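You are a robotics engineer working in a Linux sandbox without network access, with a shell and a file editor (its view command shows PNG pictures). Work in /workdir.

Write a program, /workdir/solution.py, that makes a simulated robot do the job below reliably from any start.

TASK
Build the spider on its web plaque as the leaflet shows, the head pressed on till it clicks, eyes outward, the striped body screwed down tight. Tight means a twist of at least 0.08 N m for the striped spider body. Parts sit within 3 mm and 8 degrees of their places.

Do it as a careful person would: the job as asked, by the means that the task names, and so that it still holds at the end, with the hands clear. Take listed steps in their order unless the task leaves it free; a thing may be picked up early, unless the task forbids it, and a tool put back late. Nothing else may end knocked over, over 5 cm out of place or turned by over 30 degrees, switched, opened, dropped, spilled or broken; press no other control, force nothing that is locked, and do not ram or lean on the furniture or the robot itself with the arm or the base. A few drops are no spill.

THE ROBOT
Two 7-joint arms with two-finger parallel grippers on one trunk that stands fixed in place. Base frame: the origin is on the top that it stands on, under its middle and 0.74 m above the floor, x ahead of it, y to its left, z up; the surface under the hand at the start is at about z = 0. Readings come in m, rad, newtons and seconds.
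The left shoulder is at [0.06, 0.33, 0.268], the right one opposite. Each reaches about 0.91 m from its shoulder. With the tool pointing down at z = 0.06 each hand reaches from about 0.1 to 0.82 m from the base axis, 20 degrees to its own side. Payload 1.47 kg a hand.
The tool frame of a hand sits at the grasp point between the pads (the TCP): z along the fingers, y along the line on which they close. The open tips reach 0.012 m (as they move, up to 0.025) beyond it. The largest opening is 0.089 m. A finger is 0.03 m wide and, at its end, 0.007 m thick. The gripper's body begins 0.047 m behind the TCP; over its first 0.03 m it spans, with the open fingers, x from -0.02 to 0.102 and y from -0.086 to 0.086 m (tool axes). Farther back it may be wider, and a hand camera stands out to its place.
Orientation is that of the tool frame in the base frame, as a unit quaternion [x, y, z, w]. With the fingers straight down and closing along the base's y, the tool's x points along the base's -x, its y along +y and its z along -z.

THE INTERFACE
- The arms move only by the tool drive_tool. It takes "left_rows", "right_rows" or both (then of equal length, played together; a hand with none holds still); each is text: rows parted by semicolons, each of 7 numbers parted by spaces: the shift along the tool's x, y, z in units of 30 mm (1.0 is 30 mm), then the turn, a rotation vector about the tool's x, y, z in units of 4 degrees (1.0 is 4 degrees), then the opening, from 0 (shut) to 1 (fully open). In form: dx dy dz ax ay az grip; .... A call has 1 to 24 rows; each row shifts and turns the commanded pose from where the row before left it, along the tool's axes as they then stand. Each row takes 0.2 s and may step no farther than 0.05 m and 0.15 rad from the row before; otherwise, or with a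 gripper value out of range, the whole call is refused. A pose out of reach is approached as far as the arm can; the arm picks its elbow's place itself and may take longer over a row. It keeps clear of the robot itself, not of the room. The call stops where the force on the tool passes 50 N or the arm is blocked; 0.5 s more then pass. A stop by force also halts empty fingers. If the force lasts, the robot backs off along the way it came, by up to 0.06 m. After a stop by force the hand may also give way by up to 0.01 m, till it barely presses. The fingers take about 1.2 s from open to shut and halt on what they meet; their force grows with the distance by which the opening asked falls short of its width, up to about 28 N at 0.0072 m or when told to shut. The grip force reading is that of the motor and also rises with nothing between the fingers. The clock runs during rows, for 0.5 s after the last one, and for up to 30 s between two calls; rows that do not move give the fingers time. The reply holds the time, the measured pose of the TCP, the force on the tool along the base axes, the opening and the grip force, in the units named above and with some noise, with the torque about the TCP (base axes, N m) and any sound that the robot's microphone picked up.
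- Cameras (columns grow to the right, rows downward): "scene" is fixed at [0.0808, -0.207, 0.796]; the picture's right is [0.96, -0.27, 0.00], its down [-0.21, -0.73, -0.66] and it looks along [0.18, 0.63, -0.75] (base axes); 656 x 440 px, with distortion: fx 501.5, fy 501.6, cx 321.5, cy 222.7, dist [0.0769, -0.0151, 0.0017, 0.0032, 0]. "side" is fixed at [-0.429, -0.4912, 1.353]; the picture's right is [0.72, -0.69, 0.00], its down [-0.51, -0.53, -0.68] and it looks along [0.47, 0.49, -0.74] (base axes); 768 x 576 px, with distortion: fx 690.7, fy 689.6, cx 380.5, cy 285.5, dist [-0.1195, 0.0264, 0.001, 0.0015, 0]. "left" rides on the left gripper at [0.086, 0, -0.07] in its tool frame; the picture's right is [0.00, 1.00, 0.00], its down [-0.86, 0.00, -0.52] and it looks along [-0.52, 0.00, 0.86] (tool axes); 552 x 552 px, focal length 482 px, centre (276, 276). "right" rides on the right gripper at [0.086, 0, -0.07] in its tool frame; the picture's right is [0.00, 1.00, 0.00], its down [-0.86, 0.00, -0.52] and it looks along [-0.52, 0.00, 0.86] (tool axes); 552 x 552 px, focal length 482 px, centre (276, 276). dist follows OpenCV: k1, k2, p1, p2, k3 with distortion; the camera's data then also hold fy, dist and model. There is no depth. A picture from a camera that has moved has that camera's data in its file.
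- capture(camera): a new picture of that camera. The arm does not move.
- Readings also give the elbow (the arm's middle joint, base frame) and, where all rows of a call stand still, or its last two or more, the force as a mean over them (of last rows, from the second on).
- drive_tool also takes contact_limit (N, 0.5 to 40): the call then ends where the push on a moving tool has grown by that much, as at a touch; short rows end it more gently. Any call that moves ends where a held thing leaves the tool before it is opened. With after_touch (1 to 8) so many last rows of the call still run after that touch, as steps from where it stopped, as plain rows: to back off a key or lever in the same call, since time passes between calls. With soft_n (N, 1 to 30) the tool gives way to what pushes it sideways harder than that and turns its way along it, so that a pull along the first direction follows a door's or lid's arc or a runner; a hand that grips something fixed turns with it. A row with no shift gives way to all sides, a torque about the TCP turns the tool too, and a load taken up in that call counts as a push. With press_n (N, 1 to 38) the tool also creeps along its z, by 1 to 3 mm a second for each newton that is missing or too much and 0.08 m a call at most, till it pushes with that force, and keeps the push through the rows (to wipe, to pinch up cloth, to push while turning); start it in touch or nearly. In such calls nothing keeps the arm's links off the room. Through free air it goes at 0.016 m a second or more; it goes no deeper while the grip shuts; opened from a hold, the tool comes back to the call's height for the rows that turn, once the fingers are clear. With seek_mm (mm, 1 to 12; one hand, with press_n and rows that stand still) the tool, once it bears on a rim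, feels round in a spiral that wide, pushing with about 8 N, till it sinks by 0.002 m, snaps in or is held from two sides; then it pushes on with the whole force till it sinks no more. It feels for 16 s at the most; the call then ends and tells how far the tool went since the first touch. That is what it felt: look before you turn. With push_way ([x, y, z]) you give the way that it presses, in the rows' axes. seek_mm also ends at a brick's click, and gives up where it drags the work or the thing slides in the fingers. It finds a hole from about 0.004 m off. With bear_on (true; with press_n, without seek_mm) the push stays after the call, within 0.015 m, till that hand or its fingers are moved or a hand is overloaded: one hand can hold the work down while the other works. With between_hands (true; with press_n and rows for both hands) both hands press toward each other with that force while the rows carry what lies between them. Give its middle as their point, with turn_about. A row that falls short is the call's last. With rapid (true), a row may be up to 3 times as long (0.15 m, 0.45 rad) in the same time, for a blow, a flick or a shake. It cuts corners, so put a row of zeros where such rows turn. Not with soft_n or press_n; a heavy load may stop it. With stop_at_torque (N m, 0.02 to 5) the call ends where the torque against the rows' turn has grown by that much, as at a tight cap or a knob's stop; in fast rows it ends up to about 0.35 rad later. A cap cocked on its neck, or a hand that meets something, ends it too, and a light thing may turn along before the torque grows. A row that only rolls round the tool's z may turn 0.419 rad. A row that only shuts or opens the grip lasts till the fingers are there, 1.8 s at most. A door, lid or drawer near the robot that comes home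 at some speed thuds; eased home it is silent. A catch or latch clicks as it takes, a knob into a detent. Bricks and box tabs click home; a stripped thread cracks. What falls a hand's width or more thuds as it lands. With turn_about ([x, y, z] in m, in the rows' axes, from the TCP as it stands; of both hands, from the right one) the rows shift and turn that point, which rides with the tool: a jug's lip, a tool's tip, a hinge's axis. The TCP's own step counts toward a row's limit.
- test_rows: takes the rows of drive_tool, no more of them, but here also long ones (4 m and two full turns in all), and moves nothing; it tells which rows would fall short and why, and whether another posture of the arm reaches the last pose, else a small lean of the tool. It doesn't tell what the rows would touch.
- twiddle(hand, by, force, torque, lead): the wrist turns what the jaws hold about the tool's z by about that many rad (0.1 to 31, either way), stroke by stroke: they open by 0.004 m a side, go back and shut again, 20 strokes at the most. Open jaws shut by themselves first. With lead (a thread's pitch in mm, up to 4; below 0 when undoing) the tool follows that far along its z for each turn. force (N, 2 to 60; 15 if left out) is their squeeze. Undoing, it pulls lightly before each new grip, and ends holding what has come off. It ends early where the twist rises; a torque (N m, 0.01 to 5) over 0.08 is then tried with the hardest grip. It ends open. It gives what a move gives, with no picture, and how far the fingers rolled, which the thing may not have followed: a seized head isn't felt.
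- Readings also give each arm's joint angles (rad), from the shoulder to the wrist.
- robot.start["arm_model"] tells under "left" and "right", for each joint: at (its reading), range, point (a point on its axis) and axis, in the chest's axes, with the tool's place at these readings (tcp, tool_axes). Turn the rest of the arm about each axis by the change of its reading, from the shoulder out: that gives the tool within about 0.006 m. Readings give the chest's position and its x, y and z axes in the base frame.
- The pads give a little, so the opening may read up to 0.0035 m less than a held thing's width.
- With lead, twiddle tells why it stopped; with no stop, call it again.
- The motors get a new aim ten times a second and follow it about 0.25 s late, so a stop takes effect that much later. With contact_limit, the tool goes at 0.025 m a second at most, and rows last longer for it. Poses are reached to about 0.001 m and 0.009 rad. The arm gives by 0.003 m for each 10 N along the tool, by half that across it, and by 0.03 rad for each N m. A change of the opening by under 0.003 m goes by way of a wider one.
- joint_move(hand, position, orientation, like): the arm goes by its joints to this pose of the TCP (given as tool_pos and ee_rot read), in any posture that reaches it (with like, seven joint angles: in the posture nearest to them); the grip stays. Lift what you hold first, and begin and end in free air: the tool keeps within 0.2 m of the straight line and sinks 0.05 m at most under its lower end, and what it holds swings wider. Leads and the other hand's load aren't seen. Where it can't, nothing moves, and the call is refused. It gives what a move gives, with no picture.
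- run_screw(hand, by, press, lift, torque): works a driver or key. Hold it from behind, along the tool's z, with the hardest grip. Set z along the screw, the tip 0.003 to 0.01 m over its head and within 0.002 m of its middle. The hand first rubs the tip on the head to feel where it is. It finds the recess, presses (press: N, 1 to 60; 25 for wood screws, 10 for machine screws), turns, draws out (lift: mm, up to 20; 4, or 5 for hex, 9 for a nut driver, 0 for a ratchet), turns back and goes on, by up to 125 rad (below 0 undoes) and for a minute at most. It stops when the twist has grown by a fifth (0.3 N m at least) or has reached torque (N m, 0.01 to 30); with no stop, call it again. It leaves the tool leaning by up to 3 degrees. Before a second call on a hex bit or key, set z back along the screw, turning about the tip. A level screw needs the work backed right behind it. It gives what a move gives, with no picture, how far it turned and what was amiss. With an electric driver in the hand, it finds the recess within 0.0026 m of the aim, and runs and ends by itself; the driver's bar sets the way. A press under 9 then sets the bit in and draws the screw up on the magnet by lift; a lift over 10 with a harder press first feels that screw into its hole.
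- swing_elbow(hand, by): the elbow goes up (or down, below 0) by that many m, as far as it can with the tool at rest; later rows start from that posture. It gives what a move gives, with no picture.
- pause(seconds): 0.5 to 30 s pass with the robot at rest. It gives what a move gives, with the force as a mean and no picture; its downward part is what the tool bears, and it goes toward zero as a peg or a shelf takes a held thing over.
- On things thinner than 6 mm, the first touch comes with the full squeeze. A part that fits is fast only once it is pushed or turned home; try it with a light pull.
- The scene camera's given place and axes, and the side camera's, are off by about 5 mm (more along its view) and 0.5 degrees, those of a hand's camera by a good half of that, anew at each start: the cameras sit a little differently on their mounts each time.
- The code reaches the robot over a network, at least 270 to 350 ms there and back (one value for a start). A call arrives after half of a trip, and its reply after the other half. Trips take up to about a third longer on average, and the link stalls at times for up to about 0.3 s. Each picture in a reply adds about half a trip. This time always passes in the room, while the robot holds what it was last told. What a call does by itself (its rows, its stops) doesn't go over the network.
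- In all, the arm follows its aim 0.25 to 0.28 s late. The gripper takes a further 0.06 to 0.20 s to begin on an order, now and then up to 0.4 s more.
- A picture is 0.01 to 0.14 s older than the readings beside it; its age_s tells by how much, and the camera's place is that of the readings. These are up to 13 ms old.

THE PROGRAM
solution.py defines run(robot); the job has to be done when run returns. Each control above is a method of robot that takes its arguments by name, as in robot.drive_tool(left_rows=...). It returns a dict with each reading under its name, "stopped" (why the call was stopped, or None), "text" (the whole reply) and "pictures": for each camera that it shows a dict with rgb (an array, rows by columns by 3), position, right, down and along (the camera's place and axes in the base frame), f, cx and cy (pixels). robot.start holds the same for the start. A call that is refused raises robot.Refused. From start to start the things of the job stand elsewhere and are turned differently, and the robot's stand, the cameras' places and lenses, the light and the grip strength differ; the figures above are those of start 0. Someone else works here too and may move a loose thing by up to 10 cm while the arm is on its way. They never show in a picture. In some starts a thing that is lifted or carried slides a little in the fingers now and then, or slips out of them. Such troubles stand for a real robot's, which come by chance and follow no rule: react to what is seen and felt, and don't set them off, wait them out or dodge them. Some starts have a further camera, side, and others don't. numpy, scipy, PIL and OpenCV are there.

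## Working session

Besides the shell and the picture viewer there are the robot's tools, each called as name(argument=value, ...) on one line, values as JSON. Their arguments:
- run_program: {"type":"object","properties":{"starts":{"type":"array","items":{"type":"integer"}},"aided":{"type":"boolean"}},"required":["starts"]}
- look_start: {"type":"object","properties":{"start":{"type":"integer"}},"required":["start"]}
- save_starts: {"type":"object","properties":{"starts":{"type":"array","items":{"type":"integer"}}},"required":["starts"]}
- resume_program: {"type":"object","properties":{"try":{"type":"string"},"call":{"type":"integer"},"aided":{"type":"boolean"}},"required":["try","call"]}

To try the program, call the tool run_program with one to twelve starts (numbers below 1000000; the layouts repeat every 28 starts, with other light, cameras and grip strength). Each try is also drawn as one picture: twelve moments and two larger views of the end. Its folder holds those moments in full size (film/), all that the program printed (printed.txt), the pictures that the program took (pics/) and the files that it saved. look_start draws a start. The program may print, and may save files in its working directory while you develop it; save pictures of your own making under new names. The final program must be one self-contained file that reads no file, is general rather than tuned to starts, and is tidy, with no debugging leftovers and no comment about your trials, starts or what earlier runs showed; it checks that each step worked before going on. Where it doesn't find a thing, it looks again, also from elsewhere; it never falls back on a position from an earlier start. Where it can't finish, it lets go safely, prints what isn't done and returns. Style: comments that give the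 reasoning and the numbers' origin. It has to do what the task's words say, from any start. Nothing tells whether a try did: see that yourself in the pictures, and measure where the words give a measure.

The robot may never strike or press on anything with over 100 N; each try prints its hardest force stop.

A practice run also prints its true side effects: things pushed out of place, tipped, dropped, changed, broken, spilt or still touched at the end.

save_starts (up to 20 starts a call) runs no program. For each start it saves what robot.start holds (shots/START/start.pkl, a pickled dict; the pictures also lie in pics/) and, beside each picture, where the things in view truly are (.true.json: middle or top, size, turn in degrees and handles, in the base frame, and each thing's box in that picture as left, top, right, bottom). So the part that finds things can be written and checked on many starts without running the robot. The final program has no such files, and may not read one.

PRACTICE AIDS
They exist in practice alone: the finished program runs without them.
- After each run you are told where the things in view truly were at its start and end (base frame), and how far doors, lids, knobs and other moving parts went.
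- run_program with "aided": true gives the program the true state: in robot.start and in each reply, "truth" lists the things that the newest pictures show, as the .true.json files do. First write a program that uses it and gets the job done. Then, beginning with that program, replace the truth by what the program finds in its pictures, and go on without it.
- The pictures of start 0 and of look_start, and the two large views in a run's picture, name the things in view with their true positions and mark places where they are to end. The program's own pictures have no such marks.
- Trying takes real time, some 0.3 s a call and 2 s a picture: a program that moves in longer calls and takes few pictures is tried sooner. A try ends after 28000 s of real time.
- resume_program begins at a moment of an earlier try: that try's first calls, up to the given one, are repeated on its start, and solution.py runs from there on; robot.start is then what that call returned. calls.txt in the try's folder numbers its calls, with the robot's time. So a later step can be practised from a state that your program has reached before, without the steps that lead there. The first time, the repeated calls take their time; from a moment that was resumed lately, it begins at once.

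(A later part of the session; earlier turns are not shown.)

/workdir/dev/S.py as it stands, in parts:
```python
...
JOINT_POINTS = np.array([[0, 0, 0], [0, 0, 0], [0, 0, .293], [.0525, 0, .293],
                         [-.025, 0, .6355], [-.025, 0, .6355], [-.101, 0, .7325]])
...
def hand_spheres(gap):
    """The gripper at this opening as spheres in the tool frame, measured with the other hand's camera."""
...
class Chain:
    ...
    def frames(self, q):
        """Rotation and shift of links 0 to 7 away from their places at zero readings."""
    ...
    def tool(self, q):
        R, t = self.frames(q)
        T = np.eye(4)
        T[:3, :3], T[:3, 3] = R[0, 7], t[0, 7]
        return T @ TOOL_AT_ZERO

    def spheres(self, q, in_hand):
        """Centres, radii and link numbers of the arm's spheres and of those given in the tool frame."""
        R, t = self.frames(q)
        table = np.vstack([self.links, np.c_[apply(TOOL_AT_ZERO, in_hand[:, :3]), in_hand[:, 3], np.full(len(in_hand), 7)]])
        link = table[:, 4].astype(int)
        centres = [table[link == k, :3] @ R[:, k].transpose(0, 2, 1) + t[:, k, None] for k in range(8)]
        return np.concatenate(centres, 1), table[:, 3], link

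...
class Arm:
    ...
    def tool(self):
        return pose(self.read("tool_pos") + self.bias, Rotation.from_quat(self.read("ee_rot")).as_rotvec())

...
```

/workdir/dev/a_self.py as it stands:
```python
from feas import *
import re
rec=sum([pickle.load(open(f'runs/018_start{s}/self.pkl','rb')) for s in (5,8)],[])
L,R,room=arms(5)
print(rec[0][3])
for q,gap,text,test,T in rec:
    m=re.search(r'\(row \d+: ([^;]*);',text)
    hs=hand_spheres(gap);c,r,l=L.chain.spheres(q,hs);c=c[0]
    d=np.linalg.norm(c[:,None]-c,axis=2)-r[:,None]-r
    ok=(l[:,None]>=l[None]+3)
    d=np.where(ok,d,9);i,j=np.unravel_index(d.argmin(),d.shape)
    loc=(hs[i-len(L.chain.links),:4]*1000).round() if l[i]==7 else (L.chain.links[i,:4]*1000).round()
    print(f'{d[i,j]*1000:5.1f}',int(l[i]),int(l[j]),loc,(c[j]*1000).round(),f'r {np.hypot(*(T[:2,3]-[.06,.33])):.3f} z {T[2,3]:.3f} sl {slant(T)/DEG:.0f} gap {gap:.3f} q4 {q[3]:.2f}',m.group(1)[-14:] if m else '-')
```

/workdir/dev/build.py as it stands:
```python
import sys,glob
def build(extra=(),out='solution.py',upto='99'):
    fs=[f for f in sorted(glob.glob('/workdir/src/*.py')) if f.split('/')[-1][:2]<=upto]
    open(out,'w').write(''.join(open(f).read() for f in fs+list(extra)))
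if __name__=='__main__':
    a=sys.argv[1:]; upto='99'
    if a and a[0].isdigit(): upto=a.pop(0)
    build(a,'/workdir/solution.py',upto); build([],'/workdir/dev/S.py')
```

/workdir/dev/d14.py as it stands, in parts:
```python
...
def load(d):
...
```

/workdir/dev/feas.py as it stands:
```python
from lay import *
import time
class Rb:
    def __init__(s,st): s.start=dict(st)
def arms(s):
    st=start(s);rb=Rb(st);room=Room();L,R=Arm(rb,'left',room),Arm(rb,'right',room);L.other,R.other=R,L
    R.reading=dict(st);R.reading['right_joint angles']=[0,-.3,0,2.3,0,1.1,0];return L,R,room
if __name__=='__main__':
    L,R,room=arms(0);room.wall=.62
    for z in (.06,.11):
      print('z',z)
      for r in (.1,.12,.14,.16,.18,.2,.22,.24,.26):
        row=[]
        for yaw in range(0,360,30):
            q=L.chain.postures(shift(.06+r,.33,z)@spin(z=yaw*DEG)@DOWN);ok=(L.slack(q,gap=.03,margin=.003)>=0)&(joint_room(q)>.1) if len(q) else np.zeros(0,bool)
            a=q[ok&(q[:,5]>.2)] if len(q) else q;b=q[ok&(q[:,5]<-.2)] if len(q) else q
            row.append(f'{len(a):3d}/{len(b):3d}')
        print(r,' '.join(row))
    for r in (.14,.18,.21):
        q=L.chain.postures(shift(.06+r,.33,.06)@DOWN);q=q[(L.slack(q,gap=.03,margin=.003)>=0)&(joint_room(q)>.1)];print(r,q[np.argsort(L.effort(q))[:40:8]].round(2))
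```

```bash
cd /workdir && cat > dev/a_jm4.py <<'E'
from feas import *
import re,collections
allr=[]
for s in (8,17,19):
    wall,leaf,iq,rec=pickle.load(open(f'runs/021_start{s}/jm.pkl','rb'))
    L,R,room=arms(s);room.wall=wall;room.leaflets=leaf
    for tag,a,q,g,text,gap in rec:
        if tag=='wall':
            print(s,wall,'WALL',None if g is None else np.abs(g-q).max().round(2),'|'.join(l for l in text.splitlines() if not l.startswith(('left_','right_','chest','time','head','left j')))[:250])
        else: allr.append((s,a,q,g,text))
ref=[r for r in allr if r[3] is None]
print(len(allr),len(ref),collections.Counter(re.sub(r'[-\d.]+','#',r[4])[:150] for r in ref))
ok=[r for r in allr if r[3] is not None]
e=np.array([np.abs(r[3]-r[2]).max() for r in ok])
print(np.percentile(e,[50,75,90,95,98,99,100]))
for r,x in zip(ok,e):
    if x>.25: print(r[0],round(x,2),'from',r[1].round(2),'want',r[2].round(2),'got',r[3].round(2))
print('refused')
for r in ref: print(r[0],r[1].round(2),r[2].round(2),r[4][-90:])
E
cd /workdir && python3 dev/build.py >/dev/null; python3 dev/a_jm4.py 2>&1 | cut -c1-260 | head -90
```

```text
8 0.8400000000000012 WALL 0.03 
8 0.8400000000000012 WALL 0.12 
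8 0.8400000000000012 WALL 0.17 stops so far: 1, the hardest at 70 N|stopped (left hand): the force on the tool passed its limit at 70 N (the readings are from after the stop); the commanded pose is now the measured one
17 0.8400000000000012 WALL 0.01 
17 0.8400000000000012 WALL 0.09 
17 0.8400000000000012 WALL 0.18 stops so far: 1, the hardest at 72 N|stopped (left hand): the force on the tool passed its limit at 72 N (the readings are from after the stop); the commanded pose is now the measured one
19 0.7920000000000011 WALL 0.02 
19 0.7920000000000011 WALL 0.39 
19 0.7920000000000011 WALL 0.18 stops so far: 1, the hardest at 82 N|stopped (left hand): the force on the tool passed its limit at 82 N (the readings are from after the stop); the commanded pose is now the measured one
990 9 Counter({'it found no way there; nothing moved': 9})
[0.027 0.056 0.133 0.273 0.988 2.107 3.992]
8 0.52 from [-2.33 -0.66  0.76  0.92  0.12  2.4   1.72] want [-2.41 -1.12  0.91  0.87  0.32  2.39  2.03] got [-2.26 -0.83  1.43  0.88 -0.07  2.34  2.38]
8 3.13 from [-1.79 -0.36  1.04  2.1  -1.5  -0.93  0.32] want [-2.12  0.02  1.09  2.44 -0.9  -1.17  0.65] got [-0.64 -0.43 -0.16  2.47  2.23  0.75 -2.28]
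8 1.2 from [-1.25 -0.67  0.61  2.34 -0.12  0.47 -1.54] want [-1.43 -1.26  0.33  2.19  0.8   1.02 -1.91] got [-0.42 -1.03  0.1   2.22 -0.41  0.84 -1.04]
8 0.8 from [-0.42 -1.03  0.1   2.22 -0.41  0.84 -1.04] want [-0.34 -1.24  0.76  2.59 -0.6   0.33 -0.91] got [ 0.42 -0.78  0.41  2.49 -1.4   0.97 -0.42]
8 1.61 from [-0.74 -0.48  0.83  2.43  0.09  0.71  0.43] want [-1.82 -1.1   0.39  2.44  0.98  0.67  0.57] got [-0.36 -0.67 -0.19  2.    2.2  -0.85 -1.04]
8 1.63 from [ 0.04 -0.68  0.86  1.98  0.67  0.5   0.53] want [ 0.09 -1.92 -0.25  2.25  0.13  1.28  0.47] got [-1.54 -0.82 -0.74  2.08  1.24  2.47 -0.59]
8 2.37 from [-0.98 -0.72 -0.29  2.41  0.76  2.09  0.1 ] want [-0.02 -1.73 -0.2   2.14 -0.51  1.39  1.56] got [-2.39 -0.73 -0.3   2.02  1.21  2.25  0.07]
8 0.55 from [-2.39 -0.73 -0.3   2.02  1.21  2.25  0.07] want [-1.98 -1.12  0.14  1.68  1.28  2.36 -0.42] got [-1.44 -1.02  0.26  1.72  0.94  1.95 -0.23]
8 0.47 from [-0.64 -1.09  0.71  2.62  1.75  1.11 -1.18] want [-0.26 -1.35  0.6   2.6   1.52  1.16 -1.11] got [ 0.21 -1.08  0.49  2.62  1.25  0.69 -1.02]
8 0.41 from [-1.07 -0.08  0.82  2.15  0.75  1.36  1.46] want [-0.97 -0.01 -0.08  2.2   0.49  1.24  1.47] got [-1.38 -0.01  0.33  2.19  0.49  1.24  1.47]
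8 0.51 from [-1.7  -0.77  0.81  2.3  -0.28  1.38  2.06] want [-1.68 -1.27  0.51  2.53 -0.09  0.95  2.12] got [-1.2  -1.06  0.32  2.5  -0.61  1.12  2.54]
8 2.24 from [-2.35 -1.2   0.11  2.62 -0.36  0.81  0.89] want [-2.66 -1.46 -0.29  2.82 -0.52  0.55  0.54] got [-1.36 -1.25 -0.24  2.49  1.72 -1.48 -1.62]
8 0.3 from [-1.51  0.11 -0.59  1.5  -1.18  2.7   0.59] want [-2.43 -0.   -0.16  1.62 -1.21  2.53  0.6 ] got [-2.13 -0.   -0.46  1.62 -1.21  2.53  0.6 ]
8 0.25 from [-1.33 -0.08  0.4   1.77  0.65  0.96  1.78] want [-1.8  -0.03  1.02  2.04  1.93  0.19  2.98] got [-1.54 -0.02  0.78  2.04  1.94  0.17  2.96]
8 0.57 from [-1.74 -0.53  1.03  2.43  0.57  0.52  1.83] want [-2.28 -1.06  0.97  1.98 -0.55  1.43  1.54] got [-1.73 -0.49  0.92  1.92 -1.03  1.88  1.9 ]
8 2.87 from [-1.95 -0.53 -0.22  1.73  0.45  1.53  1.49] want [-2.24 -1.05 -0.09  2.02  0.51  1.42  1.91] got [-0.98 -0.69 -0.24  1.44  2.72 -1.45 -0.44]
8 0.25 from [-0.17 -1.35 -1.36  1.11  1.02 -1.43 -1.94] want [-0.38 -1.41 -1.07  1.17  0.64 -1.46 -1.98] got [-0.45 -1.25 -1.32  1.2   0.88 -1.35 -1.83]
8 0.27 from [-2.2   0.51 -1.85  1.63 -0.08  0.76  1.34] want [-2.48  1.07 -1.48  1.41 -0.63  0.85  1.71] got [-2.53  0.9  -1.27  1.39 -0.9   0.97  1.84]
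8 1.31 from [-2.09 -0.51  0.41  2.25 -0.31  1.72  1.78] want [-2.15 -1.22  0.29  1.98  0.03  1.78  1.94] got [-0.83 -0.9   0.16  1.91 -0.58  2.1   2.85]
8 0.55 from [-1.4  -1.16  0.04  2.19 -0.3   2.28  1.92] want [-2.2  -1.44 -0.14  2.3  -0.14  1.43  1.27] got [-2.75 -1.36 -0.14  2.29  0.27  1.46  0.83]
8 0.97 from [-0.63 -0.51  0.1   2.03 -0.15  1.92  1.7 ] want [-0.64 -1.27  0.42  2.17 -0.6   1.79  1.15] got [ 0.33 -0.89  0.31  2.06 -0.94  2.4   1.72]
17 0.74 from [ 0.91 -1.01  0.47  2.19 -0.75  1.82 -0.9 ] want [ 1.24 -1.69  0.8   2.75 -0.57  1.78 -1.41] got [ 1.98 -1.05  0.54  2.66 -0.74  2.36 -0.72]
17 1.77 from [ 0.13 -0.86 -0.46  2.59 -0.52  0.48 -1.14] want [ 0.17 -1.2  -0.18  2.85 -0.09  0.09 -1.29] got [-0.48 -0.87 -0.12  2.49 -1.85 -0.68  0.48]
17 0.76 from [-0.01  0.89  0.73  2.16 -2.14 -0.74  0.94] want [ 0.12  1.39  1.39  2.29 -2.08 -0.34  0.65] got [ 0.52  0.63  0.87  2.36 -1.42 -1.09  0.37]
17 0.52 from [-1.49 -0.36  0.66  1.67  1.16  1.56  2.12] want [-1.42 -1.02  0.39  1.61  0.83  1.77  2.13] got [-0.9  -0.84  0.44  1.66  0.41  1.52  2.41]
17 2.08 from [-1.07 -0.58  0.1   1.96  0.07  2.09  1.55] want [-2.41 -1.59 -0.31  1.83  0.31  1.84  0.93] got [-0.33 -0.85  0.83  1.68 -0.94  2.59  2.63]
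17 0.6 from [-1.26 -0.37  0.42  2.7  -0.92  1.16  1.49] want [-0.89 -1.05 -0.83  2.29 -2.09  0.83  2.04] got [-1.49 -0.62 -0.61  2.21 -2.05  0.33  2.4 ]
17 2.54 from [-0.98 -0.72 -0.06  2.32 -0.6   0.72  2.  ] want [-1.07 -1.13  0.15  2.59 -0.83  0.46  1.74] got [-0.12 -0.62 -0.02  2.25  1.71 -1.22 -0.8 ]
17 0.66 from [-1.36 -0.9  -0.68  2.56 -0.92  0.68  1.09] want [-1.14 -1.42 -0.8   2.1  -1.16  1.17  2.05] got [-1.61 -0.95 -0.86  2.17 -0.49  0.73  1.65]
17 0.36 from [ 0.51 -0.75  0.74  1.97 -0.61  1.47  1.58] want [-0.16 -0.86  0.93  1.81 -0.29  1.44  1.45] got [ 0.21 -0.55  0.88  1.78 -0.63  1.61  1.73]
17 0.42 from [-0.44 -0.69 -0.17  2.57  0.52  1.43  0.9 ] want [-0.59 -1.12 -0.48  2.27  0.36  1.52  0.61] got [-1.01 -0.94 -0.36  2.24  0.6   1.7   0.32]
17 0.97 from [-1.91 -0.81  0.68  1.93  0.57  1.    0.68] want [-2.15 -1.49  1.25  2.69 -0.05  0.07  0.79] got [-2.07 -1.25  1.09  2.6  -1.02  0.22  1.52]
19 0.56 from [-0.57 -1.02 -0.06  1.68  0.42  2.39  2.65] want [-0.16 -1.41 -0.03  1.42  0.09  2.69  2.67] got [-0.54 -1.35 -0.27  1.41  0.    2.7   2.11]
19 0.54 from [-0.49 -1.25 -0.71  1.63 -0.2   2.86  1.63] want [-0.59 -1.22 -0.85  1.51 -0.2   2.59  1.5 ] got [-0.89 -0.87 -1.03  1.54 -0.19  2.5   0.96]
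19 1.04 from [-0.59 -0.57  0.59  2.28  0.09  0.74  0.52] want [-1.38 -1.35  0.56  2.56 -0.55  0.73  1.17] got [-0.34 -0.92  0.22  2.46 -1.32  1.52  1.68]
19 0.86 from [-0.7  -0.7   0.54  1.44  0.17  1.74  2.02] want [-0.82 -1.54  0.16  2.35  0.38  1.48  2.18] got [ 0.03 -1.39  0.18  2.37 -0.26  1.42  2.86]
19 2.21 from [ 0.03 -1.39  0.18  2.37 -0.26  1.42  2.86] want [ 0.12 -1.78  0.11  2.37 -0.11  1.2   2.79] got [-2.09 -1.13 -0.54  2.19  1.27  2.53  1.45]
19 0.77 from [-2.74 -1.78 -0.17  2.07  1.24  2.21  0.65] want [-2.7  -1.84  0.41  1.96  1.28  2.48  0.68] got [-1.95 -1.22  0.92  2.05  0.79  1.71  1.1 ]
19 3.04 from [-1.37 -0.88  0.29  2.23  0.39  1.58  0.72] want [-1.65 -1.42  0.27  2.39  0.36  1.5   1.1 ] got [-0.08 -0.68 -0.04  2.06  2.52 -1.53 -0.79]
19 3.99 from [ 1.26 -0.87 -0.34  2.64  2.56 -0.67  0.89] want [ 0.82 -1.24 -0.02  2.58  2.11 -0.46  1.05] got [-0.04 -1.07 -0.31  2.62 -1.88 -0.61 -1.45]
19 1.02 from [-0.04 -1.07 -0.31  2.62 -1.88 -0.61 -1.45] want [ 0.16 -1.65  0.05  3.02 -1.7  -0.37 -1.52] got [ 0.4  -1.55  0.22  2.82 -2.59 -0.18 -0.5 ]
19 0.43 from [ 0.9  -0.8  -0.22  2.94 -2.12  0.1   0.22] want [ 0.53 -1.28 -0.55  2.86 -2.39  0.36  0.75] got [ 0.33 -1.16 -0.36  2.8  -2.62  0.22  1.18]
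19 1.01 from [ 0.12 -0.95 -0.35  2.87 -2.45 -0.43  1.1 ] want [ 0.38 -1.45 -0.63  3.04 -2.08 -0.23  0.63] got [-0.63 -1.11 -0.    3.12 -1.43 -1.22  0.3 ]
19 0.9 from [-0.62 -0.95 -0.33  2.64 -0.08  1.03  2.83] want [-0.15 -1.36 -0.63  2.43 -0.27  0.82  2.8 ] got [-0.81 -1.   -0.4   2.4   0.63  0.95  2.11]
19 0.93 from [-1.47 -0.51  0.51  2.36  1.    2.61 -0.07] want [-0.38 -1.04  0.16  1.32  0.5   2.34 -0.34] got [ 0.55 -0.81  0.41  1.38 -0.01  2.15  0.38]
19 0.31 from [-1.58 -1.25  0.56  2.15 -0.06  2.58  1.79] want [-1.72 -1.26  0.95  2.26 -0.34  2.35  1.45] got [-1.54 -1.01  0.92  2.24 -0.31  2.44  1.76]
19 0.72 from [-2.11 -0.47  0.86  1.76 -0.79  1.98  1.91] want [-1.41 -1.46  0.8   2.11  0.85  1.28  1.87] got [-0.9  -0.94  0.84  2.17  0.13  0.96  2.4 ]
19 3.54 from [-1.05 -0.43  0.16  2.6   0.65  1.93  2.42] want [-0.7  -1.13  0.25  1.95  1.11  2.1   2.6 ] got [ 1.87 -0.48 -0.41  1.48  2.79 -1.44  0.72]
19 0.32 from [-2.4  -1.18 -0.56  2.73 -0.6   1.49  0.8 ] want [-2.09 -1.34 -0.59  2.43 -0.54  1.22  0.98] got [-2.41 -1.16 -0.52  2.46 -0.22  1.1   0.7 ]
19 3.0 from [-1.36 -0.3  -0.13  2.3   0.18  1.4   1.63] want [-1.49 -1.03 -0.17  2.13  0.03  1.4   1.61] got [-0.34 -0.76 -0.4   1.64  2.51 -1.6  -0.85]
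19 0.28 from [ 0.04  0.    0.1   1.86  2.61 -1.12  0.9 ] want [ 0.58 -0.04  0.07  1.75  2.87 -1.05  0.89] got [ 0.3  -0.04  0.35  1.74  2.89 -1.05  0.88]
19 1.28 from [ 0.3  -0.04  0.35  1.74  2.89 -1.05  0.88] want [-1.15 -0.01  1.45  1.16  2.19 -1.4   1.02] got [ 0.13  0.    0.19  1.16  2.16 -1.42  1.03]
refused
8 [ 0.35  0.28 -2.1   1.09 -0.3   2.7   2.12] [ 0.22  0.55 -2.09  1.53 -0.46  2.84  2.46] it found no way there; nothing moved
19 [-1.1  -0.72  0.62  1.3  -0.28  2.21  1.96] [-1.82 -1.59  0.45  2.06  0.18  1.74  2.9 ] it found no way there; nothing moved
19 [-2.17 -0.14 -0.17  2.22 -0.16  2.33 -1.44] [-1.92 -0.44 -0.33  2.65 -0.35  2.13 -0.38] it found no way there; nothing moved
19 [-2.17 -0.14 -0.17  2.22 -0.16  2.33 -1.44] [-2.26 -0.47 -0.06  2.42 -0.21  2.38 -1.7 ] it found no way there; nothing moved
19 [-0.04 -0.61  0.9   2.72  0.53 -0.24  0.02] [-0.01 -0.77  1.12  2.95  0.71 -0.46  0.09] it found no way there; nothing moved
19 [ 1.42  0.07 -2.46  2.85  1.77 -1.14  0.14] [ 1.55  0.4  -2.84  3.07  2.13 -0.84 -0.06] it found no way there; nothing moved
19 [-0.9  -0.94  0.84  2.17  0.13  0.96  2.4 ] [-0.8  -1.18  0.88  1.96  0.33  0.51  2.31] it found no way there; nothing moved
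19 [ 1.87 -0.48 -0.41  1.48  2.79 -1.44  0.72] [ 0.69 -0.31 -0.28  1.78  1.79 -0.65  1.2 ] it found no way there; nothing moved
19 [-2.82 -1.19 -0.49  2.11 -1.02  2.78  0.12] [-2.83 -1.49 -0.23  2.37 -1.51  2.6   0.12] it found no way there; nothing moved
```

```bash
cd /workdir && cat > dev/a_jm5.py <<'E'
from feas import *
import re,collections
rows=[]
for s in (8,17,19):
    wall,leaf,iq,rec=pickle.load(open(f'runs/021_start{s}/jm.pkl','rb'))
    L,R,room=arms(s);room.wall=wall;room.leaflets=leaf
    for tag,a,q,g,text,gap in rec:
        if tag=='wall': continue
        if g is None: rows.append((a,q,q*np.nan,np.nan,np.nan,None));continue
        c,r,l=L.chain.spheres(np.array([q,g]),hand_spheres(gap))
        Rr,t=L.chain.frames(q);el=Rr[0,3]@JOINT_POINTS[3]+t[0,3]
        rows.append((a,q,g,np.abs(g-q).max(),np.linalg.norm(c[0]-c[1],axis=1).max(),el))
Q=np.array([r[1] for r in rows]);A=np.array([r[0] for r in rows]);G=np.array([r[2] for r in rows]);E=np.array([r[3] for r in rows]);D=np.array([r[4] for r in rows])
for lo,hi in ((-2.1,-1.4),(-1.4,-1.2),(-1.2,-1.1),(-1.1,-1.0),(-1,-.9),(-.9,-.7),(-.7,-.3),(-.3,0),(0,.3),(.3,.7),(.7,1),(1,1.2),(1.2,2.1)):
    m=(Q[:,1]>=lo)&(Q[:,1]<hi);k=m&np.isfinite(E)
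    print(lo,hi,m.sum(),'ref',(m&~np.isfinite(E)).sum(),'shift mm pct',(np.percentile(D[k],[50,75,90,97,100])*1000).round() if k.any() else '')
m=(Q[:,1]>-1.0)&np.isfinite(E)
for i in np.where(m&(D>.03))[0]: print(round(D[i]*1000),A[i].round(2),Q[i].round(2),G[i].round(2))
print('got q2 min',np.sort(G[:,1])[:20].round(2))
E
python3 dev/a_jm5.py 2>&1 | cut -c1-220
```

```text
-2.1 -1.4 28 ref 2 shift mm pct [133. 304. 459. 518. 528.]
-1.4 -1.2 35 ref 0 shift mm pct [ 21. 149. 243. 290. 311.]
-1.2 -1.1 23 ref 1 shift mm pct [  8.  62. 129. 311. 403.]
-1.1 -1.0 30 ref 0 shift mm pct [  9.  50. 213. 296. 319.]
-1 -0.9 47 ref 0 shift mm pct [ 6. 13. 17. 27. 28.]
-0.9 -0.7 139 ref 1 shift mm pct [  4.   7.  16.  54. 108.]
-0.7 -0.3 304 ref 3 shift mm pct [ 3.  5.  9. 14. 30.]
-0.3 0 184 ref 0 shift mm pct [ 4.  7. 11. 19. 96.]
0 0.3 106 ref 0 shift mm pct [  5.  10.  14.  17. 197.]
0.3 0.7 67 ref 2 shift mm pct [ 4.  7.  9. 16. 25.]
0.7 1 18 ref 0 shift mm pct [ 4.  5.  7. 11. 14.]
1 1.2 6 ref 0 shift mm pct [ 3.  6. 26. 40. 45.]
1.2 2.1 3 ref 0 shift mm pct [  2. 117. 186. 218. 232.]
43 [-2.26 -0.83  1.43  0.88 -0.07  2.34  2.38] [-1.9  -0.72  1.04  1.43 -0.07  1.99  2.29] [-1.77 -0.58  1.09  1.43 -0.19  2.    2.43]
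197 [-1.79 -0.36  1.04  2.1  -1.5  -0.93  0.32] [-2.12  0.02  1.09  2.44 -0.9  -1.17  0.65] [-0.64 -0.43 -0.16  2.47  2.23  0.75 -2.28]
59 [-1.54 -0.82 -0.74  2.08  1.24  2.47 -0.59] [-1.5  -0.89 -1.13  2.13  0.84  2.62  0.18] [-1.62 -0.7  -1.12  2.1   0.8   2.76 -0.02]
33 [-1.07 -0.08  0.82  2.15  0.75  1.36  1.46] [-0.97 -0.01 -0.08  2.2   0.49  1.24  1.47] [-1.38 -0.01  0.33  2.19  0.49  1.24  1.47]
45 [-2.2   0.51 -1.85  1.63 -0.08  0.76  1.34] [-2.48  1.07 -1.48  1.41 -0.63  0.85  1.71] [-2.53  0.9  -1.27  1.39 -0.9   0.97  1.84]
232 [-0.01  0.89  0.73  2.16 -2.14 -0.74  0.94] [ 0.12  1.39  1.39  2.29 -2.08 -0.34  0.65] [ 0.52  0.63  0.87  2.36 -1.42 -1.09  0.37]
56 [ 0.52 -0.78  0.46  2.46 -1.23  1.01  1.67] [ 0.15 -0.78  0.98  2.17 -1.07  1.11  2.11] [ 0.31 -0.62  0.94  2.15 -1.21  1.27  2.18]
55 [-0.12 -0.62 -0.02  2.25  1.71 -1.22 -0.8 ] [ 0.22 -0.82 -0.61  1.88  1.5  -1.42 -0.13] [-0.02 -0.7  -0.57  1.88  1.65 -1.23 -0.13]
59 [-0.19 -0.95  0.43  2.72  0.49  0.68  1.01] [ 0.31 -0.9   0.79  1.99 -0.44  1.37  1.44] [ 0.51 -0.75  0.74  1.97 -0.61  1.47  1.58]
108 [ 0.51 -0.75  0.74  1.97 -0.61  1.47  1.58] [-0.16 -0.86  0.93  1.81 -0.29  1.44  1.45] [ 0.21 -0.55  0.88  1.78 -0.63  1.61  1.73]
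37 [-1.95 -0.92 -0.52  2.28  1.15  1.28  0.6 ] [-2.2  -0.75 -0.75  2.07  1.15  1.58  0.85] [-2.36 -0.66 -0.7   2.07  1.23  1.69  0.8 ]
54 [ 0.59  0.3  -1.58  2.86  1.72 -1.31 -0.54] [ 0.35 -0.   -1.69  3.05  1.84 -1.43 -0.33] [ 0.23  0.17 -1.53  3.04  1.9  -1.28 -0.39]
96 [ 0.3  -0.04  0.35  1.74  2.89 -1.05  0.88] [-1.15 -0.01  1.45  1.16  2.19 -1.4   1.02] [ 0.13  0.    0.19  1.16  2.16 -1.42  1.03]
got q2 min [-1.94 -1.78 -1.76 -1.67 -1.57 -1.56 -1.55 -1.52 -1.47 -1.41 -1.39 -1.36 -1.36 -1.35 -1.35 -1.35 -1.35 -1.35 -1.32 -1.3 ]
```

```bash
cd /workdir && cat >> dev/a_jm5.py <<'E'
print('----')
for name,m in dict(a=(Q[:,1]>-.7)&(Q[:,1]<1),b=(Q[:,1]>-.7)&(Q[:,1]<1)&(np.abs(Q[:,2])<1),c=(Q[:,1]>-.9)&(Q[:,1]<1)&(np.abs(Q[:,2])<.6),d=(Q[:,1]>-1)&(Q[:,1]<1)&(np.abs(Q[:,2])<.5),e=(Q[:,1]>-.7)&(Q[:,1]<1)&(np.abs(Q[:,1])>.06),f=(np.abs(Q[:,1])<.06)).items():
    k=m&np.isfinite(E);print(name,m.sum(),(m&~k).sum(),(np.percentile(D[k],[50,75,90,97,99,100])*1000).round())
# wrist distance from axis 1
W=[];
for q in Q:
    Rr,t=L.chain.frames(q);w=Rr[0,5]@JOINT_POINTS[5]+t[0,5];T=L.chain.tool(q);el=Rr[0,3]@JOINT_POINTS[3]+t[0,3]
    f=np.array([np.cos(-q[0]),np.sin(-q[0]),0])
    W.append(((w-L.chain.shoulder)@f,np.hypot(*(w-L.chain.shoulder)[:2]),w[2],el[2],w[2]-el[2],el[0],el[1]))
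W=np.array(W)
for j,n in enumerate('fwd rad wz ez w-e ex ey'.split()):
    o=np.argsort(W[:,j]);print(n,[(round(W[c,j].mean(),2),int((np.nan_to_num(D[c])>.04).sum())) for c in np.array_split(o,14)])
print('bad, by elbow');
for i in np.where(np.nan_to_num(D)>.06)[0]: print(round(D[i]*1000),W[i].round(2),Q[i].round(1))
E
python3 dev/a_jm5.py 2>&1 | sed -n '/----/,$p' | sed 's/np.float64//g' | cut -c1-220
```

```text
----
a 679 5 [  4.   6.  11.  16.  24. 197.]
b 507 3 [ 4.  6. 10. 14. 18. 33.]
c 426 3 [ 3.  6.  9. 15. 20. 33.]
d 407 3 [ 3.  6.  9. 17. 24. 33.]
e 605 5 [ 3.  6.  9. 13. 17. 30.]
f 74 0 [ 10.  14.  18.  50. 123. 197.]
fwd [((-0.23), 16), ((-0.06), 18), ((0.02), 16), ((0.07), 4), ((0.1), 2), ((0.13), 1), ((0.16), 1), ((0.18), 0), ((0.2), 0), ((0.23), 0), ((0.26), 0), ((0.29), 0), ((0.33), 0), ((0.42), 1)]
rad [((0.11), 17), ((0.16), 7), ((0.19), 4), ((0.21), 4), ((0.24), 2), ((0.26), 3), ((0.28), 1), ((0.3), 1), ((0.32), 7), ((0.34), 4), ((0.36), 3), ((0.38), 1), ((0.41), 1), ((0.49), 4)]
wz [((0.27), 2), ((0.35), 2), ((0.39), 1), ((0.42), 0), ((0.44), 4), ((0.47), 2), ((0.5), 5), ((0.54), 5), ((0.56), 9), ((0.59), 4), ((0.62), 5), ((0.66), 9), ((0.7), 7), ((0.76), 4)]
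ez [((0.35), 32), ((0.44), 18), ((0.48), 3), ((0.5), 3), ((0.51), 0), ((0.52), 0), ((0.53), 0), ((0.54), 0), ((0.55), 0), ((0.55), 0), ((0.56), 0), ((0.56), 3), ((0.56), 0), ((0.56), 0)]
w-e [((-0.26), 1), ((-0.19), 1), ((-0.14), 0), ((-0.12), 0), ((-0.09), 1), ((-0.05), 0), ((-0.01), 0), ((0.02), 0), ((0.05), 7), ((0.08), 1), ((0.12), 5), ((0.16), 13), ((0.2), 9), ((0.28), 21)]
ex [((-0.16), 23), ((-0.1), 6), ((-0.06), 2), ((-0.03), 0), ((-0.01), 0), ((0.0), 2), ((0.02), 0), ((0.03), 2), ((0.05), 3), ((0.06), 1), ((0.08), 1), ((0.11), 3), ((0.14), 6), ((0.24), 10)]
ey [((0.1), 20), ((0.15), 5), ((0.19), 5), ((0.22), 5), ((0.24), 2), ((0.26), 2), ((0.28), 1), ((0.3), 0), ((0.32), 3), ((0.33), 1), ((0.35), 2), ((0.37), 6), ((0.4), 1), ((0.49), 6)]
bad, by elbow
97 [-0.45  0.49  0.66  0.42  0.24  0.27  0.19] [-2.4 -1.1  0.9  0.9  0.3  2.4  2. ]
197 [ 0.16  0.33  0.35  0.56 -0.21  0.08  0.38] [-2.1  0.   1.1  2.4 -0.9 -1.2  0.7]
264 [-0.04  0.13  0.66  0.41  0.25  0.04  0.07] [-1.4 -1.3  0.3  2.2  0.8  1.  -1.9]
228 [ 0.03  0.21  0.49  0.4   0.09 -0.18  0.21] [-0.3 -1.2  0.8  2.6 -0.6  0.3 -0.9]
319 [0.07 0.14 0.58 0.44 0.13 0.14 0.1 ] [-1.8 -1.1  0.4  2.4  1.   0.7  0.6]
461 [-0.25  0.27  0.56  0.22  0.34 -0.23  0.37] [ 0.1 -1.9 -0.2  2.2  0.1  1.3  0.5]
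515 [-0.23  0.24  0.61  0.27  0.34 -0.24  0.34] [-0.  -1.7 -0.2  2.1 -0.5  1.4  1.6]
130 [-0.13  0.14  0.77  0.44  0.33  0.16  0.11] [-2.  -1.1  0.1  1.7  1.3  2.4 -0.4]
152 [ 0.02  0.17  0.51  0.37  0.14 -0.2   0.23] [-0.3 -1.3  0.6  2.6  1.5  1.2 -1.1]
147 [0.03 0.15 0.55 0.4  0.15 0.11 0.07] [-1.7 -1.3  0.5  2.5 -0.1  1.   2.1]
362 [0.03 0.07 0.49 0.35 0.14 0.31 0.18] [-2.7 -1.5 -0.3  2.8 -0.5  0.5  0.5]
187 [-0.09  0.34  0.57  0.44  0.14  0.25  0.18] [-2.3 -1.1  1.   2.  -0.6  1.4  1.5]
293 [0.01 0.03 0.71 0.46 0.26 0.2  0.15] [-2.2 -1.1 -0.1  2.   0.5  1.4  1.9]
311 [-0.08  0.14  0.7   0.42  0.29  0.21  0.12] [-2.1 -1.2  0.3  2.   0.   1.8  1.9]
160 [-0.08  0.09  0.64  0.36  0.28  0.22  0.1 ] [-2.2 -1.4 -0.1  2.3 -0.1  1.4  1.3]
254 [-0.06  0.17  0.65  0.4   0.25 -0.14  0.15] [-0.6 -1.3  0.4  2.2 -0.6  1.8  1.1]
285 [-0.03  0.18  0.44  0.27  0.17 -0.07  0.6 ] [ 1.2 -1.7  0.8  2.8 -0.6  1.8 -1.4]
175 [ 0.09  0.1   0.47  0.42  0.05 -0.19  0.38] [ 0.2 -1.2 -0.2  2.8 -0.1  0.1 -1.3]
232 [ 0.13  0.38  0.23  0.31 -0.08  0.34  0.24] [ 0.1  1.4  1.4  2.3 -2.1 -0.3  0.7]
121 [-0.11  0.19  0.77  0.46  0.31  0.05  0.11] [-1.4 -1.   0.4  1.6  0.8  1.8  2.1]
457 [-0.29  0.31  0.65  0.31  0.33  0.27  0.12] [-2.4 -1.6 -0.3  1.8  0.3  1.8  0.9]
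172 [ 0.01  0.27  0.54  0.44  0.1  -0.12  0.17] [-0.9 -1.  -0.8  2.3 -2.1  0.8  2. ]
256 [ 0.09  0.1   0.55  0.44  0.11 -0.05  0.11] [-1.1 -1.1  0.2  2.6 -0.8  0.5  1.7]
179 [-0.14  0.31  0.56  0.35  0.22 -0.09  0.09] [-1.1 -1.4 -0.8  2.1 -1.2  1.2  2. ]
108 [-0.06  0.33  0.64  0.48  0.16 -0.13  0.26] [-0.2 -0.9  0.9  1.8 -0.3  1.4  1.5]
116 [ 0.02  0.17  0.62  0.44  0.18 -0.16  0.22] [-0.6 -1.1 -0.5  2.3  0.4  1.5  0.6]
85 [-0.01  0.26  0.36  0.31  0.05  0.26  0.11] [-2.2 -1.5  1.2  2.7 -0.   0.1  0.8]
64 [-0.03  0.22  0.65  0.44  0.21 -0.18  0.38] [ 0.1 -1.1 -0.6  2.1  0.2  2.   2.3]
106 [-0.35  0.35  0.71  0.37  0.34 -0.22  0.29] [-0.2 -1.4 -0.   1.4  0.1  2.7  2.7]
120 [-0.28  0.4   0.64  0.4   0.24 -0.18  0.22] [-0.6 -1.2 -0.8  1.5 -0.2  2.6  1.5]
290 [0.01 0.16 0.53 0.38 0.16 0.03 0.05] [-1.4 -1.3  0.6  2.6 -0.5  0.7  1.2]
250 [-0.1   0.11  0.62  0.33  0.29 -0.13  0.11] [-0.8 -1.5  0.2  2.4  0.4  1.5  2.2]
528 [-0.17  0.18  0.58  0.26  0.33 -0.24  0.36] [ 0.1 -1.8  0.1  2.4 -0.1  1.2  2.8]
259 [-0.32  0.36  0.56  0.24  0.32  0.34  0.22] [-2.7 -1.8  0.4  2.   1.3  2.5  0.7]
396 [-0.04  0.1   0.61  0.36  0.25  0.1   0.05] [-1.6 -1.4  0.3  2.4  0.4  1.5  1.1]
209 [ 0.06  0.06  0.57  0.41  0.15 -0.12  0.52] [ 0.8 -1.2 -0.   2.6  2.1 -0.5  1.1]
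96 [ 0.02  0.03  0.44  0.3   0.14 -0.23  0.37] [ 0.2 -1.6  0.1  3.  -1.7 -0.4 -1.5]
76 [ 0.07  0.13  0.44  0.39  0.05 -0.16  0.49] [ 0.5 -1.3 -0.5  2.9 -2.4  0.4  0.8]
311 [ 0.06  0.11  0.39  0.35  0.05 -0.19  0.47] [ 0.4 -1.4 -0.6  3.  -2.1 -0.2  0.6]
208 [-0.03  0.2   0.55  0.37  0.18 -0.22  0.32] [-0.1 -1.4 -0.6  2.4 -0.3  0.8  2.8]
206 [-0.21  0.22  0.81  0.46  0.35 -0.15  0.24] [-0.4 -1.   0.2  1.3  0.5  2.3 -0.3]
88 [-0.06  0.3   0.51  0.39  0.13  0.14  0.07] [-1.7 -1.3  0.9  2.3 -0.3  2.4  1.4]
197 [-0.15  0.32  0.56  0.34  0.22  0.05  0.04] [-1.4 -1.5  0.8  2.1  0.9  1.3  1.9]
403 [-0.05  0.11  0.72  0.44  0.28 -0.12  0.16] [-0.7 -1.1  0.3  2.   1.1  2.1  2.6]
107 [-0.02  0.19  0.56  0.38  0.18  0.17  0.08] [-2.1 -1.3 -0.6  2.4 -0.5  1.2  1. ]
273 [0.04 0.08 0.68 0.46 0.22 0.03 0.11] [-1.5 -1.  -0.2  2.1  0.   1.4  1.6]
96 [0.03 0.34 0.77 0.56 0.21 0.11 0.31] [-1.2 -0.   1.5  1.2  2.2 -1.4  1. ]
```

```bash
cd /workdir && cat dev/x_self.py && python3 - <<'E'
import pickle
rec=pickle.load(open('runs/018_start8/self.pkl','rb'))
for r in rec[:3]:
    print('TEST',r[3]);print('TEXT',[l for l in r[2].splitlines() if not l.startswith(('left_','right_','chest'))]);print()
E
python3 dev/a_self.py | tail -n +3 | sed -n 1,200p | awk '$2==7 && $3==0' | cut -c1-150 | head -60
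```

```text
def run(robot):
    b = Builder(robot); arm = b.arm; sight = b.sight
    b.idle.go([(0, shift(0.3, -0.33, 0.36) @ DOWN)])
    arm.grip(OPEN["short"])
    rng = np.random.default_rng(int(robot.start["left_tool_pos"][0] * 1e4))
    rec = []
    sight.survey()
    while len(rec) < 75:
        a = rng.uniform(-1.7, 1.2); r = rng.uniform(0.13, 0.17)
        out = np.array([np.cos(a), np.sin(a), 0])
        tilt = rng.uniform(-0.2, 0.75)
        T = shift(*(np.array([.06, .33, 0.10]) + r * out)) @ pose(turn=np.cross([0, 0, 1], out) * tilt + out * rng.normal(0, .2)) @ spin(z=rng.uniform(-3.14, 3.14)) @ DOWN
        sign = rng.choice([0, 1])
        ok = [(q, T) for q, T in arm.options([(np.array([[0, np.inf], [np.inf, 0]][sign]), T)], margin=12 * MM, floor=0.05, count=8) if arm.slack(q + 0, margin=12 * MM, floor=0.0)[0] > 0.012]
        if not ok: continue
        q = ok[rng.integers(len(ok))][0]
        if not arm.travel(q): continue
        gap = rng.choice([0.03, 0.03, 0.044, 0.072]); arm.grip(gap)
        T = arm.tool
        down = shift(z=-rng.uniform(0.03, 0.07)) @ T
        goal = shift(*(-0.10 * out)) @ down
        hs = hand_spheres(gap); th = sight.things()
        pts = [apply(shift(*(-k * out)) @ down, hs[:, :3]) for k in np.linspace(0, .1, 6)]
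        if min((p[:, 2] - hs[:, 3]).min() for p in pts) < 0.004 or min(nearest(p[None], hs[:, 3], th[:, :3], th[:, 3])[0] for p in pts) < 0.008:
            down = T; goal = shift(*(-0.10 * out)) @ T
        if arm.move(down, step=0.015, contact_limit=6):
            test = robot.test_rows(**arm._text(arm.rows(goal, 0.01)))
            arm.move(goal, step=0.01, contact_limit=6)
            rec.append((arm.q, arm.gap, arm.reading["text"], test.get("text", str(test)), arm.tool))
        else:
            rec.append((arm.q, arm.gap, arm.reading["text"], "", arm.tool))
        pickle.dump(rec, open("self.pkl", "wb"))
        arm.move(down); arm.move(T)
TEST left hand would fall short: row 4, 5, 6, 7, 8, 9, 10 (row 4: the arm would meet the robot's body; short by 0.007 m and 0.0 rad; no clear posture reaches the last pose from here)
TEXT ['time: 62.4', "left hand out of reach, approached as far as the arm can: row 4 (row 4: the arm would meet the robot's body; short by 0.007 m and 0.0 rad)", "left joints allow a turn about the tool's z of: [0.0, -0.175]"]

TEST left hand would fall short: row 6, 7, 8, 9, 10 (row 6: the arm would meet the robot's body; short by 0.01 m and 0.0 rad; no clear posture reaches the last pose from here)
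TEXT ['time: 84.2', "left hand out of reach, approached as far as the arm can: row 6 (row 6: the arm would meet the robot's body; short by 0.012 m and 0.0 rad)", "left joints allow a turn about the tool's z of: [0.175, 0.0]"]

TEST left hand would fall short: row 7, 8, 9, 10 (row 7: the arm would meet the robot's body; short by 0.007 m and 0.0 rad; no clear posture reaches the last pose from here)
TEXT ['time: 100.7', "left hand out of reach, approached as far as the arm can: row 7 (row 7: the arm would meet the robot's body; short by 0.007 m and 0.0 rad)", "left joints allow a turn about the tool's z of: [0.0, 0.0]"]

 13.9 7 0 [-10. -39.  14.   5.] [ 60. 330. 123.] r 0.107 z 0.099 sl 45 gap 0.072 q4 2.83 e robot's body
 25.4 7 0 [  0. -56. -47.  12.] [ 60. 330.  88.] r 0.131 z 0.048 sl 12 gap 0.030 q4 2.85 e robot's body
 26.8 7 0 [-8. 42.  4.  7.] [ 60. 330. 123.] r 0.121 z 0.100 sl 33 gap 0.072 q4 2.86 e robot's body
 26.9 7 0 [10. 18. 20.  5.] [ 60. 330.  88.] r 0.108 z 0.100 sl 35 gap 0.031 q4 2.93 e robot's body
 39.6 7 0 [ 0. 25. 19.  5.] [ 60. 330.  53.] r 0.123 z 0.067 sl 38 gap 0.043 q4 2.88 e robot's body
 14.4 7 0 [  0.  61. -51.  12.] [ 60. 330. 123.] r 0.123 z 0.068 sl 19 gap 0.043 q4 2.88 e robot's body
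 14.0 7 0 [ 89.   0. -80.  21.] [ 60. 330. 158.] r 0.128 z 0.039 sl 28 gap 0.072 q4 3.01 e robot's body
 21.4 7 0 [ 10. -39.  14.   5.] [ 60. 330.  53.] r 0.104 z 0.061 sl 32 gap 0.072 q4 2.64 e robot's body
 23.8 7 0 [ 89.   0. -80.  21.] [ 60. 330. 123.] r 0.127 z 0.060 sl 10 gap 0.072 q4 2.99 e robot's body
 38.0 7 0 [-10.  39.  14.   5.] [ 60. 330.  88.] r 0.106 z 0.099 sl 40 gap 0.072 q4 2.79 e robot's body
 23.6 7 0 [ 89.   0. -80.  21.] [ 60. 330. 158.] r 0.134 z 0.041 sl 24 gap 0.030 q4 3.04 e robot's body
 35.7 7 0 [-10. -18.  20.   5.] [ 60. 330.  88.] r 0.117 z 0.099 sl 37 gap 0.030 q4 2.88 e robot's body
 13.3 7 0 [-42.   0. -92.  23.] [ 60. 330. 158.] r 0.106 z 0.049 sl 21 gap 0.072 q4 2.83 e robot's body
 23.1 7 0 [10. 39. 14.  5.] [ 60. 330.  53.] r 0.110 z 0.047 sl 32 gap 0.072 q4 3.01 e robot's body
 49.7 7 0 [-10. -39.  14.   5.] [ 60. 330.  88.] r 0.126 z 0.099 sl 25 gap 0.072 q4 2.98 -
 34.9 7 0 [-10.  25.  19.   5.] [ 60. 330.  88.] r 0.119 z 0.101 sl 18 gap 0.044 q4 3.02 e robot's body
 35.6 7 0 [ 10. -18.  20.   5.] [ 60. 330.  53.] r 0.116 z 0.056 sl 37 gap 0.030 q4 2.52 e robot's body
 30.2 7 0 [-42.   0. -92.  23.] [ 60. 330. 158.] r 0.107 z 0.058 sl 23 gap 0.072 q4 3.03 -
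 28.6 7 0 [-10.  18.  20.   5.] [ 60. 330.  88.] r 0.110 z 0.099 sl 44 gap 0.029 q4 2.47 e robot's body
 26.5 7 0 [-10.  18.  20.   5.] [ 60. 330.  53.] r 0.106 z 0.057 sl 37 gap 0.029 q4 2.94 e robot's body
 22.8 7 0 [-42.   0. -92.  23.] [ 60. 330. 158.] r 0.111 z 0.062 sl 25 gap 0.043 q4 2.88 e robot's body
 17.3 7 0 [  0. -56. -47.  12.] [ 60. 330. 158.] r 0.106 z 0.100 sl 22 gap 0.030 q4 2.75 e robot's body
 27.7 7 0 [-10. -18.  20.   5.] [ 60. 330.  88.] r 0.109 z 0.100 sl 40 gap 0.030 q4 2.88 e robot's body
 19.3 7 0 [  0. -71. -61.  12.] [ 60. 330. 158.] r 0.139 z 0.092 sl 5 gap 0.072 q4 2.86 -
 24.6 7 0 [  0. -56. -47.  12.] [ 60. 330. 158.] r 0.119 z 0.099 sl 19 gap 0.030 q4 3.05 e robot's body
 25.4 7 0 [ 89.   0. -80.  21.] [ 60. 330. 123.] r 0.114 z 0.059 sl 24 gap 0.044 q4 3.17 e robot's body
 19.5 7 0 [ 89.   0. -80.  21.] [ 60. 330. 158.] r 0.134 z 0.050 sl 26 gap 0.044 q4 2.92 e robot's body
 23.0 7 0 [ 89.   0. -80.  21.] [ 60. 330. 123.] r 0.129 z 0.042 sl 28 gap 0.044 q4 3.12 e robot's body
 37.3 7 0 [10. 18. 20.  5.] [ 60. 330.  53.] r 0.119 z 0.057 sl 37 gap 0.030 q4 2.53 e robot's body
 20.1 7 0 [  0.  61. -52.  12.] [ 60. 330. 158.] r 0.116 z 0.100 sl 19 gap 0.044 q4 2.81 e robot's body
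 25.3 7 0 [ -42.    0. -106.   23.] [ 60. 330. 158.] r 0.136 z 0.049 sl 24 gap 0.030 q4 3.10 e robot's body
 36.7 7 0 [-10.  18.  20.   5.] [ 60. 330.  53.] r 0.118 z 0.064 sl 35 gap 0.030 q4 2.67 e robot's body
 14.2 7 0 [ 89.   0. -80.  21.] [ 60. 330. 123.] r 0.119 z 0.053 sl 5 gap 0.044 q4 3.03 e robot's body
 22.1 7 0 [ 10. -25.  19.   5.] [ 60. 330.  53.] r 0.108 z 0.048 sl 40 gap 0.044 q4 2.91 e robot's body
 23.7 7 0 [-10.  39.  14.   5.] [ 60. 330.  88.] r 0.119 z 0.101 sl 25 gap 0.072 q4 2.68 e robot's body
 23.2 7 0 [ 89.   0. -80.  21.] [ 60. 330. 158.] r 0.116 z 0.046 sl 26 gap 0.072 q4 2.94 e robot's body
 20.0 7 0 [ 89.   0. -80.  21.] [ 60. 330. 123.] r 0.121 z 0.034 sl 14 gap 0.072 q4 3.16 e robot's body
 23.4 7 0 [ 10. -39.  14.   5.] [ 60. 330. 123.] r 0.101 z 0.099 sl 32 gap 0.072 q4 3.00 e robot's body
 18.9 7 0 [-42.   0. -92.  23.] [ 60. 330. 123.] r 0.119 z 0.031 sl 6 gap 0.030 q4 2.90 e robot's body
 24.8 7 0 [10. 25. 19.  5.] [ 60. 330.  53.] r 0.107 z 0.054 sl 22 gap 0.044 q4 3.15 e robot's body
 17.9 7 0 [  0. -56. -47.  12.] [ 60. 330. 123.] r 0.125 z 0.063 sl 15 gap 0.030 q4 2.86 e robot's body
 27.0 7 0 [ 89.   0. -80.  21.] [ 60. 330. 158.] r 0.110 z 0.069 sl 23 gap 0.030 q4 2.71 e robot's body
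 38.5 7 0 [ 10. -25.  19.   5.] [ 60. 330.  53.] r 0.125 z 0.058 sl 38 gap 0.044 q4 2.88 e robot's body
 21.3 7 0 [ 10. -18.  20.   5.] [ 60. 330.  88.] r 0.103 z 0.100 sl 44 gap 0.030 q4 2.82 e robot's body
 13.7 7 0 [ 89.   0. -80.  21.] [ 60. 330. 158.] r 0.136 z 0.050 sl 23 gap 0.030 q4 2.96 e robot's body
 39.3 7 0 [10. 25. 19.  5.] [ 60. 330.  88.] r 0.125 z 0.070 sl 39 gap 0.044 q4 2.87 e robot's body
 25.2 7 0 [10. 25. 19.  5.] [ 60. 330.  53.] r 0.109 z 0.055 sl 37 gap 0.044 q4 2.59 e robot's body
 37.8 7 0 [ 10. -18.  20.   5.] [ 60. 330.  53.] r 0.120 z 0.053 sl 29 gap 0.030 q4 3.02 e robot's body
 21.8 7 0 [  0. -71. -61.  12.] [ 60. 330. 158.] r 0.130 z 0.093 sl 13 gap 0.072 q4 2.81 e robot's body
  9.9 7 0 [ 89.   0. -80.  21.] [ 60. 330. 158.] r 0.109 z 0.035 sl 34 gap 0.044 q4 2.93 e robot's body
 29.6 7 0 [  0.  71. -61.  12.] [ 60. 330. 158.] r 0.132 z 0.070 sl 22 gap 0.072 q4 2.70  the shoulder)
 21.3 7 0 [  0.  56. -47.  12.] [ 60. 330. 158.] r 0.132 z 0.100 sl 20 gap 0.030 q4 2.84 e robot's body
 26.4 7 0 [  0. -61. -52.  12.] [ 60. 330. 158.] r 0.142 z 0.099 sl 7 gap 0.044 q4 2.90 e robot's body
 36.1 7 0 [ 89.   0. -80.  21.] [ 60. 330. 158.] r 0.120 z 0.067 sl 18 gap 0.044 q4 2.75 e robot's body
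 26.0 7 0 [  0.  61. -52.  12.] [ 60. 330. 123.] r 0.134 z 0.049 sl 17 gap 0.044 q4 2.80 e robot's body
 34.0 7 0 [  0. -56. -47.  12.] [ 60. 330. 158.] r 0.119 z 0.100 sl 24 gap 0.030 q4 2.68 e robot's body
 28.9 7 0 [-10. -25.  19.   5.] [ 60. 330.  88.] r 0.106 z 0.099 sl 42 gap 0.044 q4 2.55 e robot's body
 21.1 7 0 [-10.  18.  20.   5.] [ 60. 330.  88.] r 0.102 z 0.100 sl 43 gap 0.030 q4 2.59 e robot's body
 21.1 7 0 [  0. -56. -47.  12.] [ 60. 330. 123.] r 0.128 z 0.059 sl 4 gap 0.030 q4 2.88 e robot's body
 20.0 7 0 [ -42.    0. -106.   23.] [ 60. 330. 158.] r 0.137 z 0.056 sl 9 gap 0.044 q4 3.12 e robot's body
```

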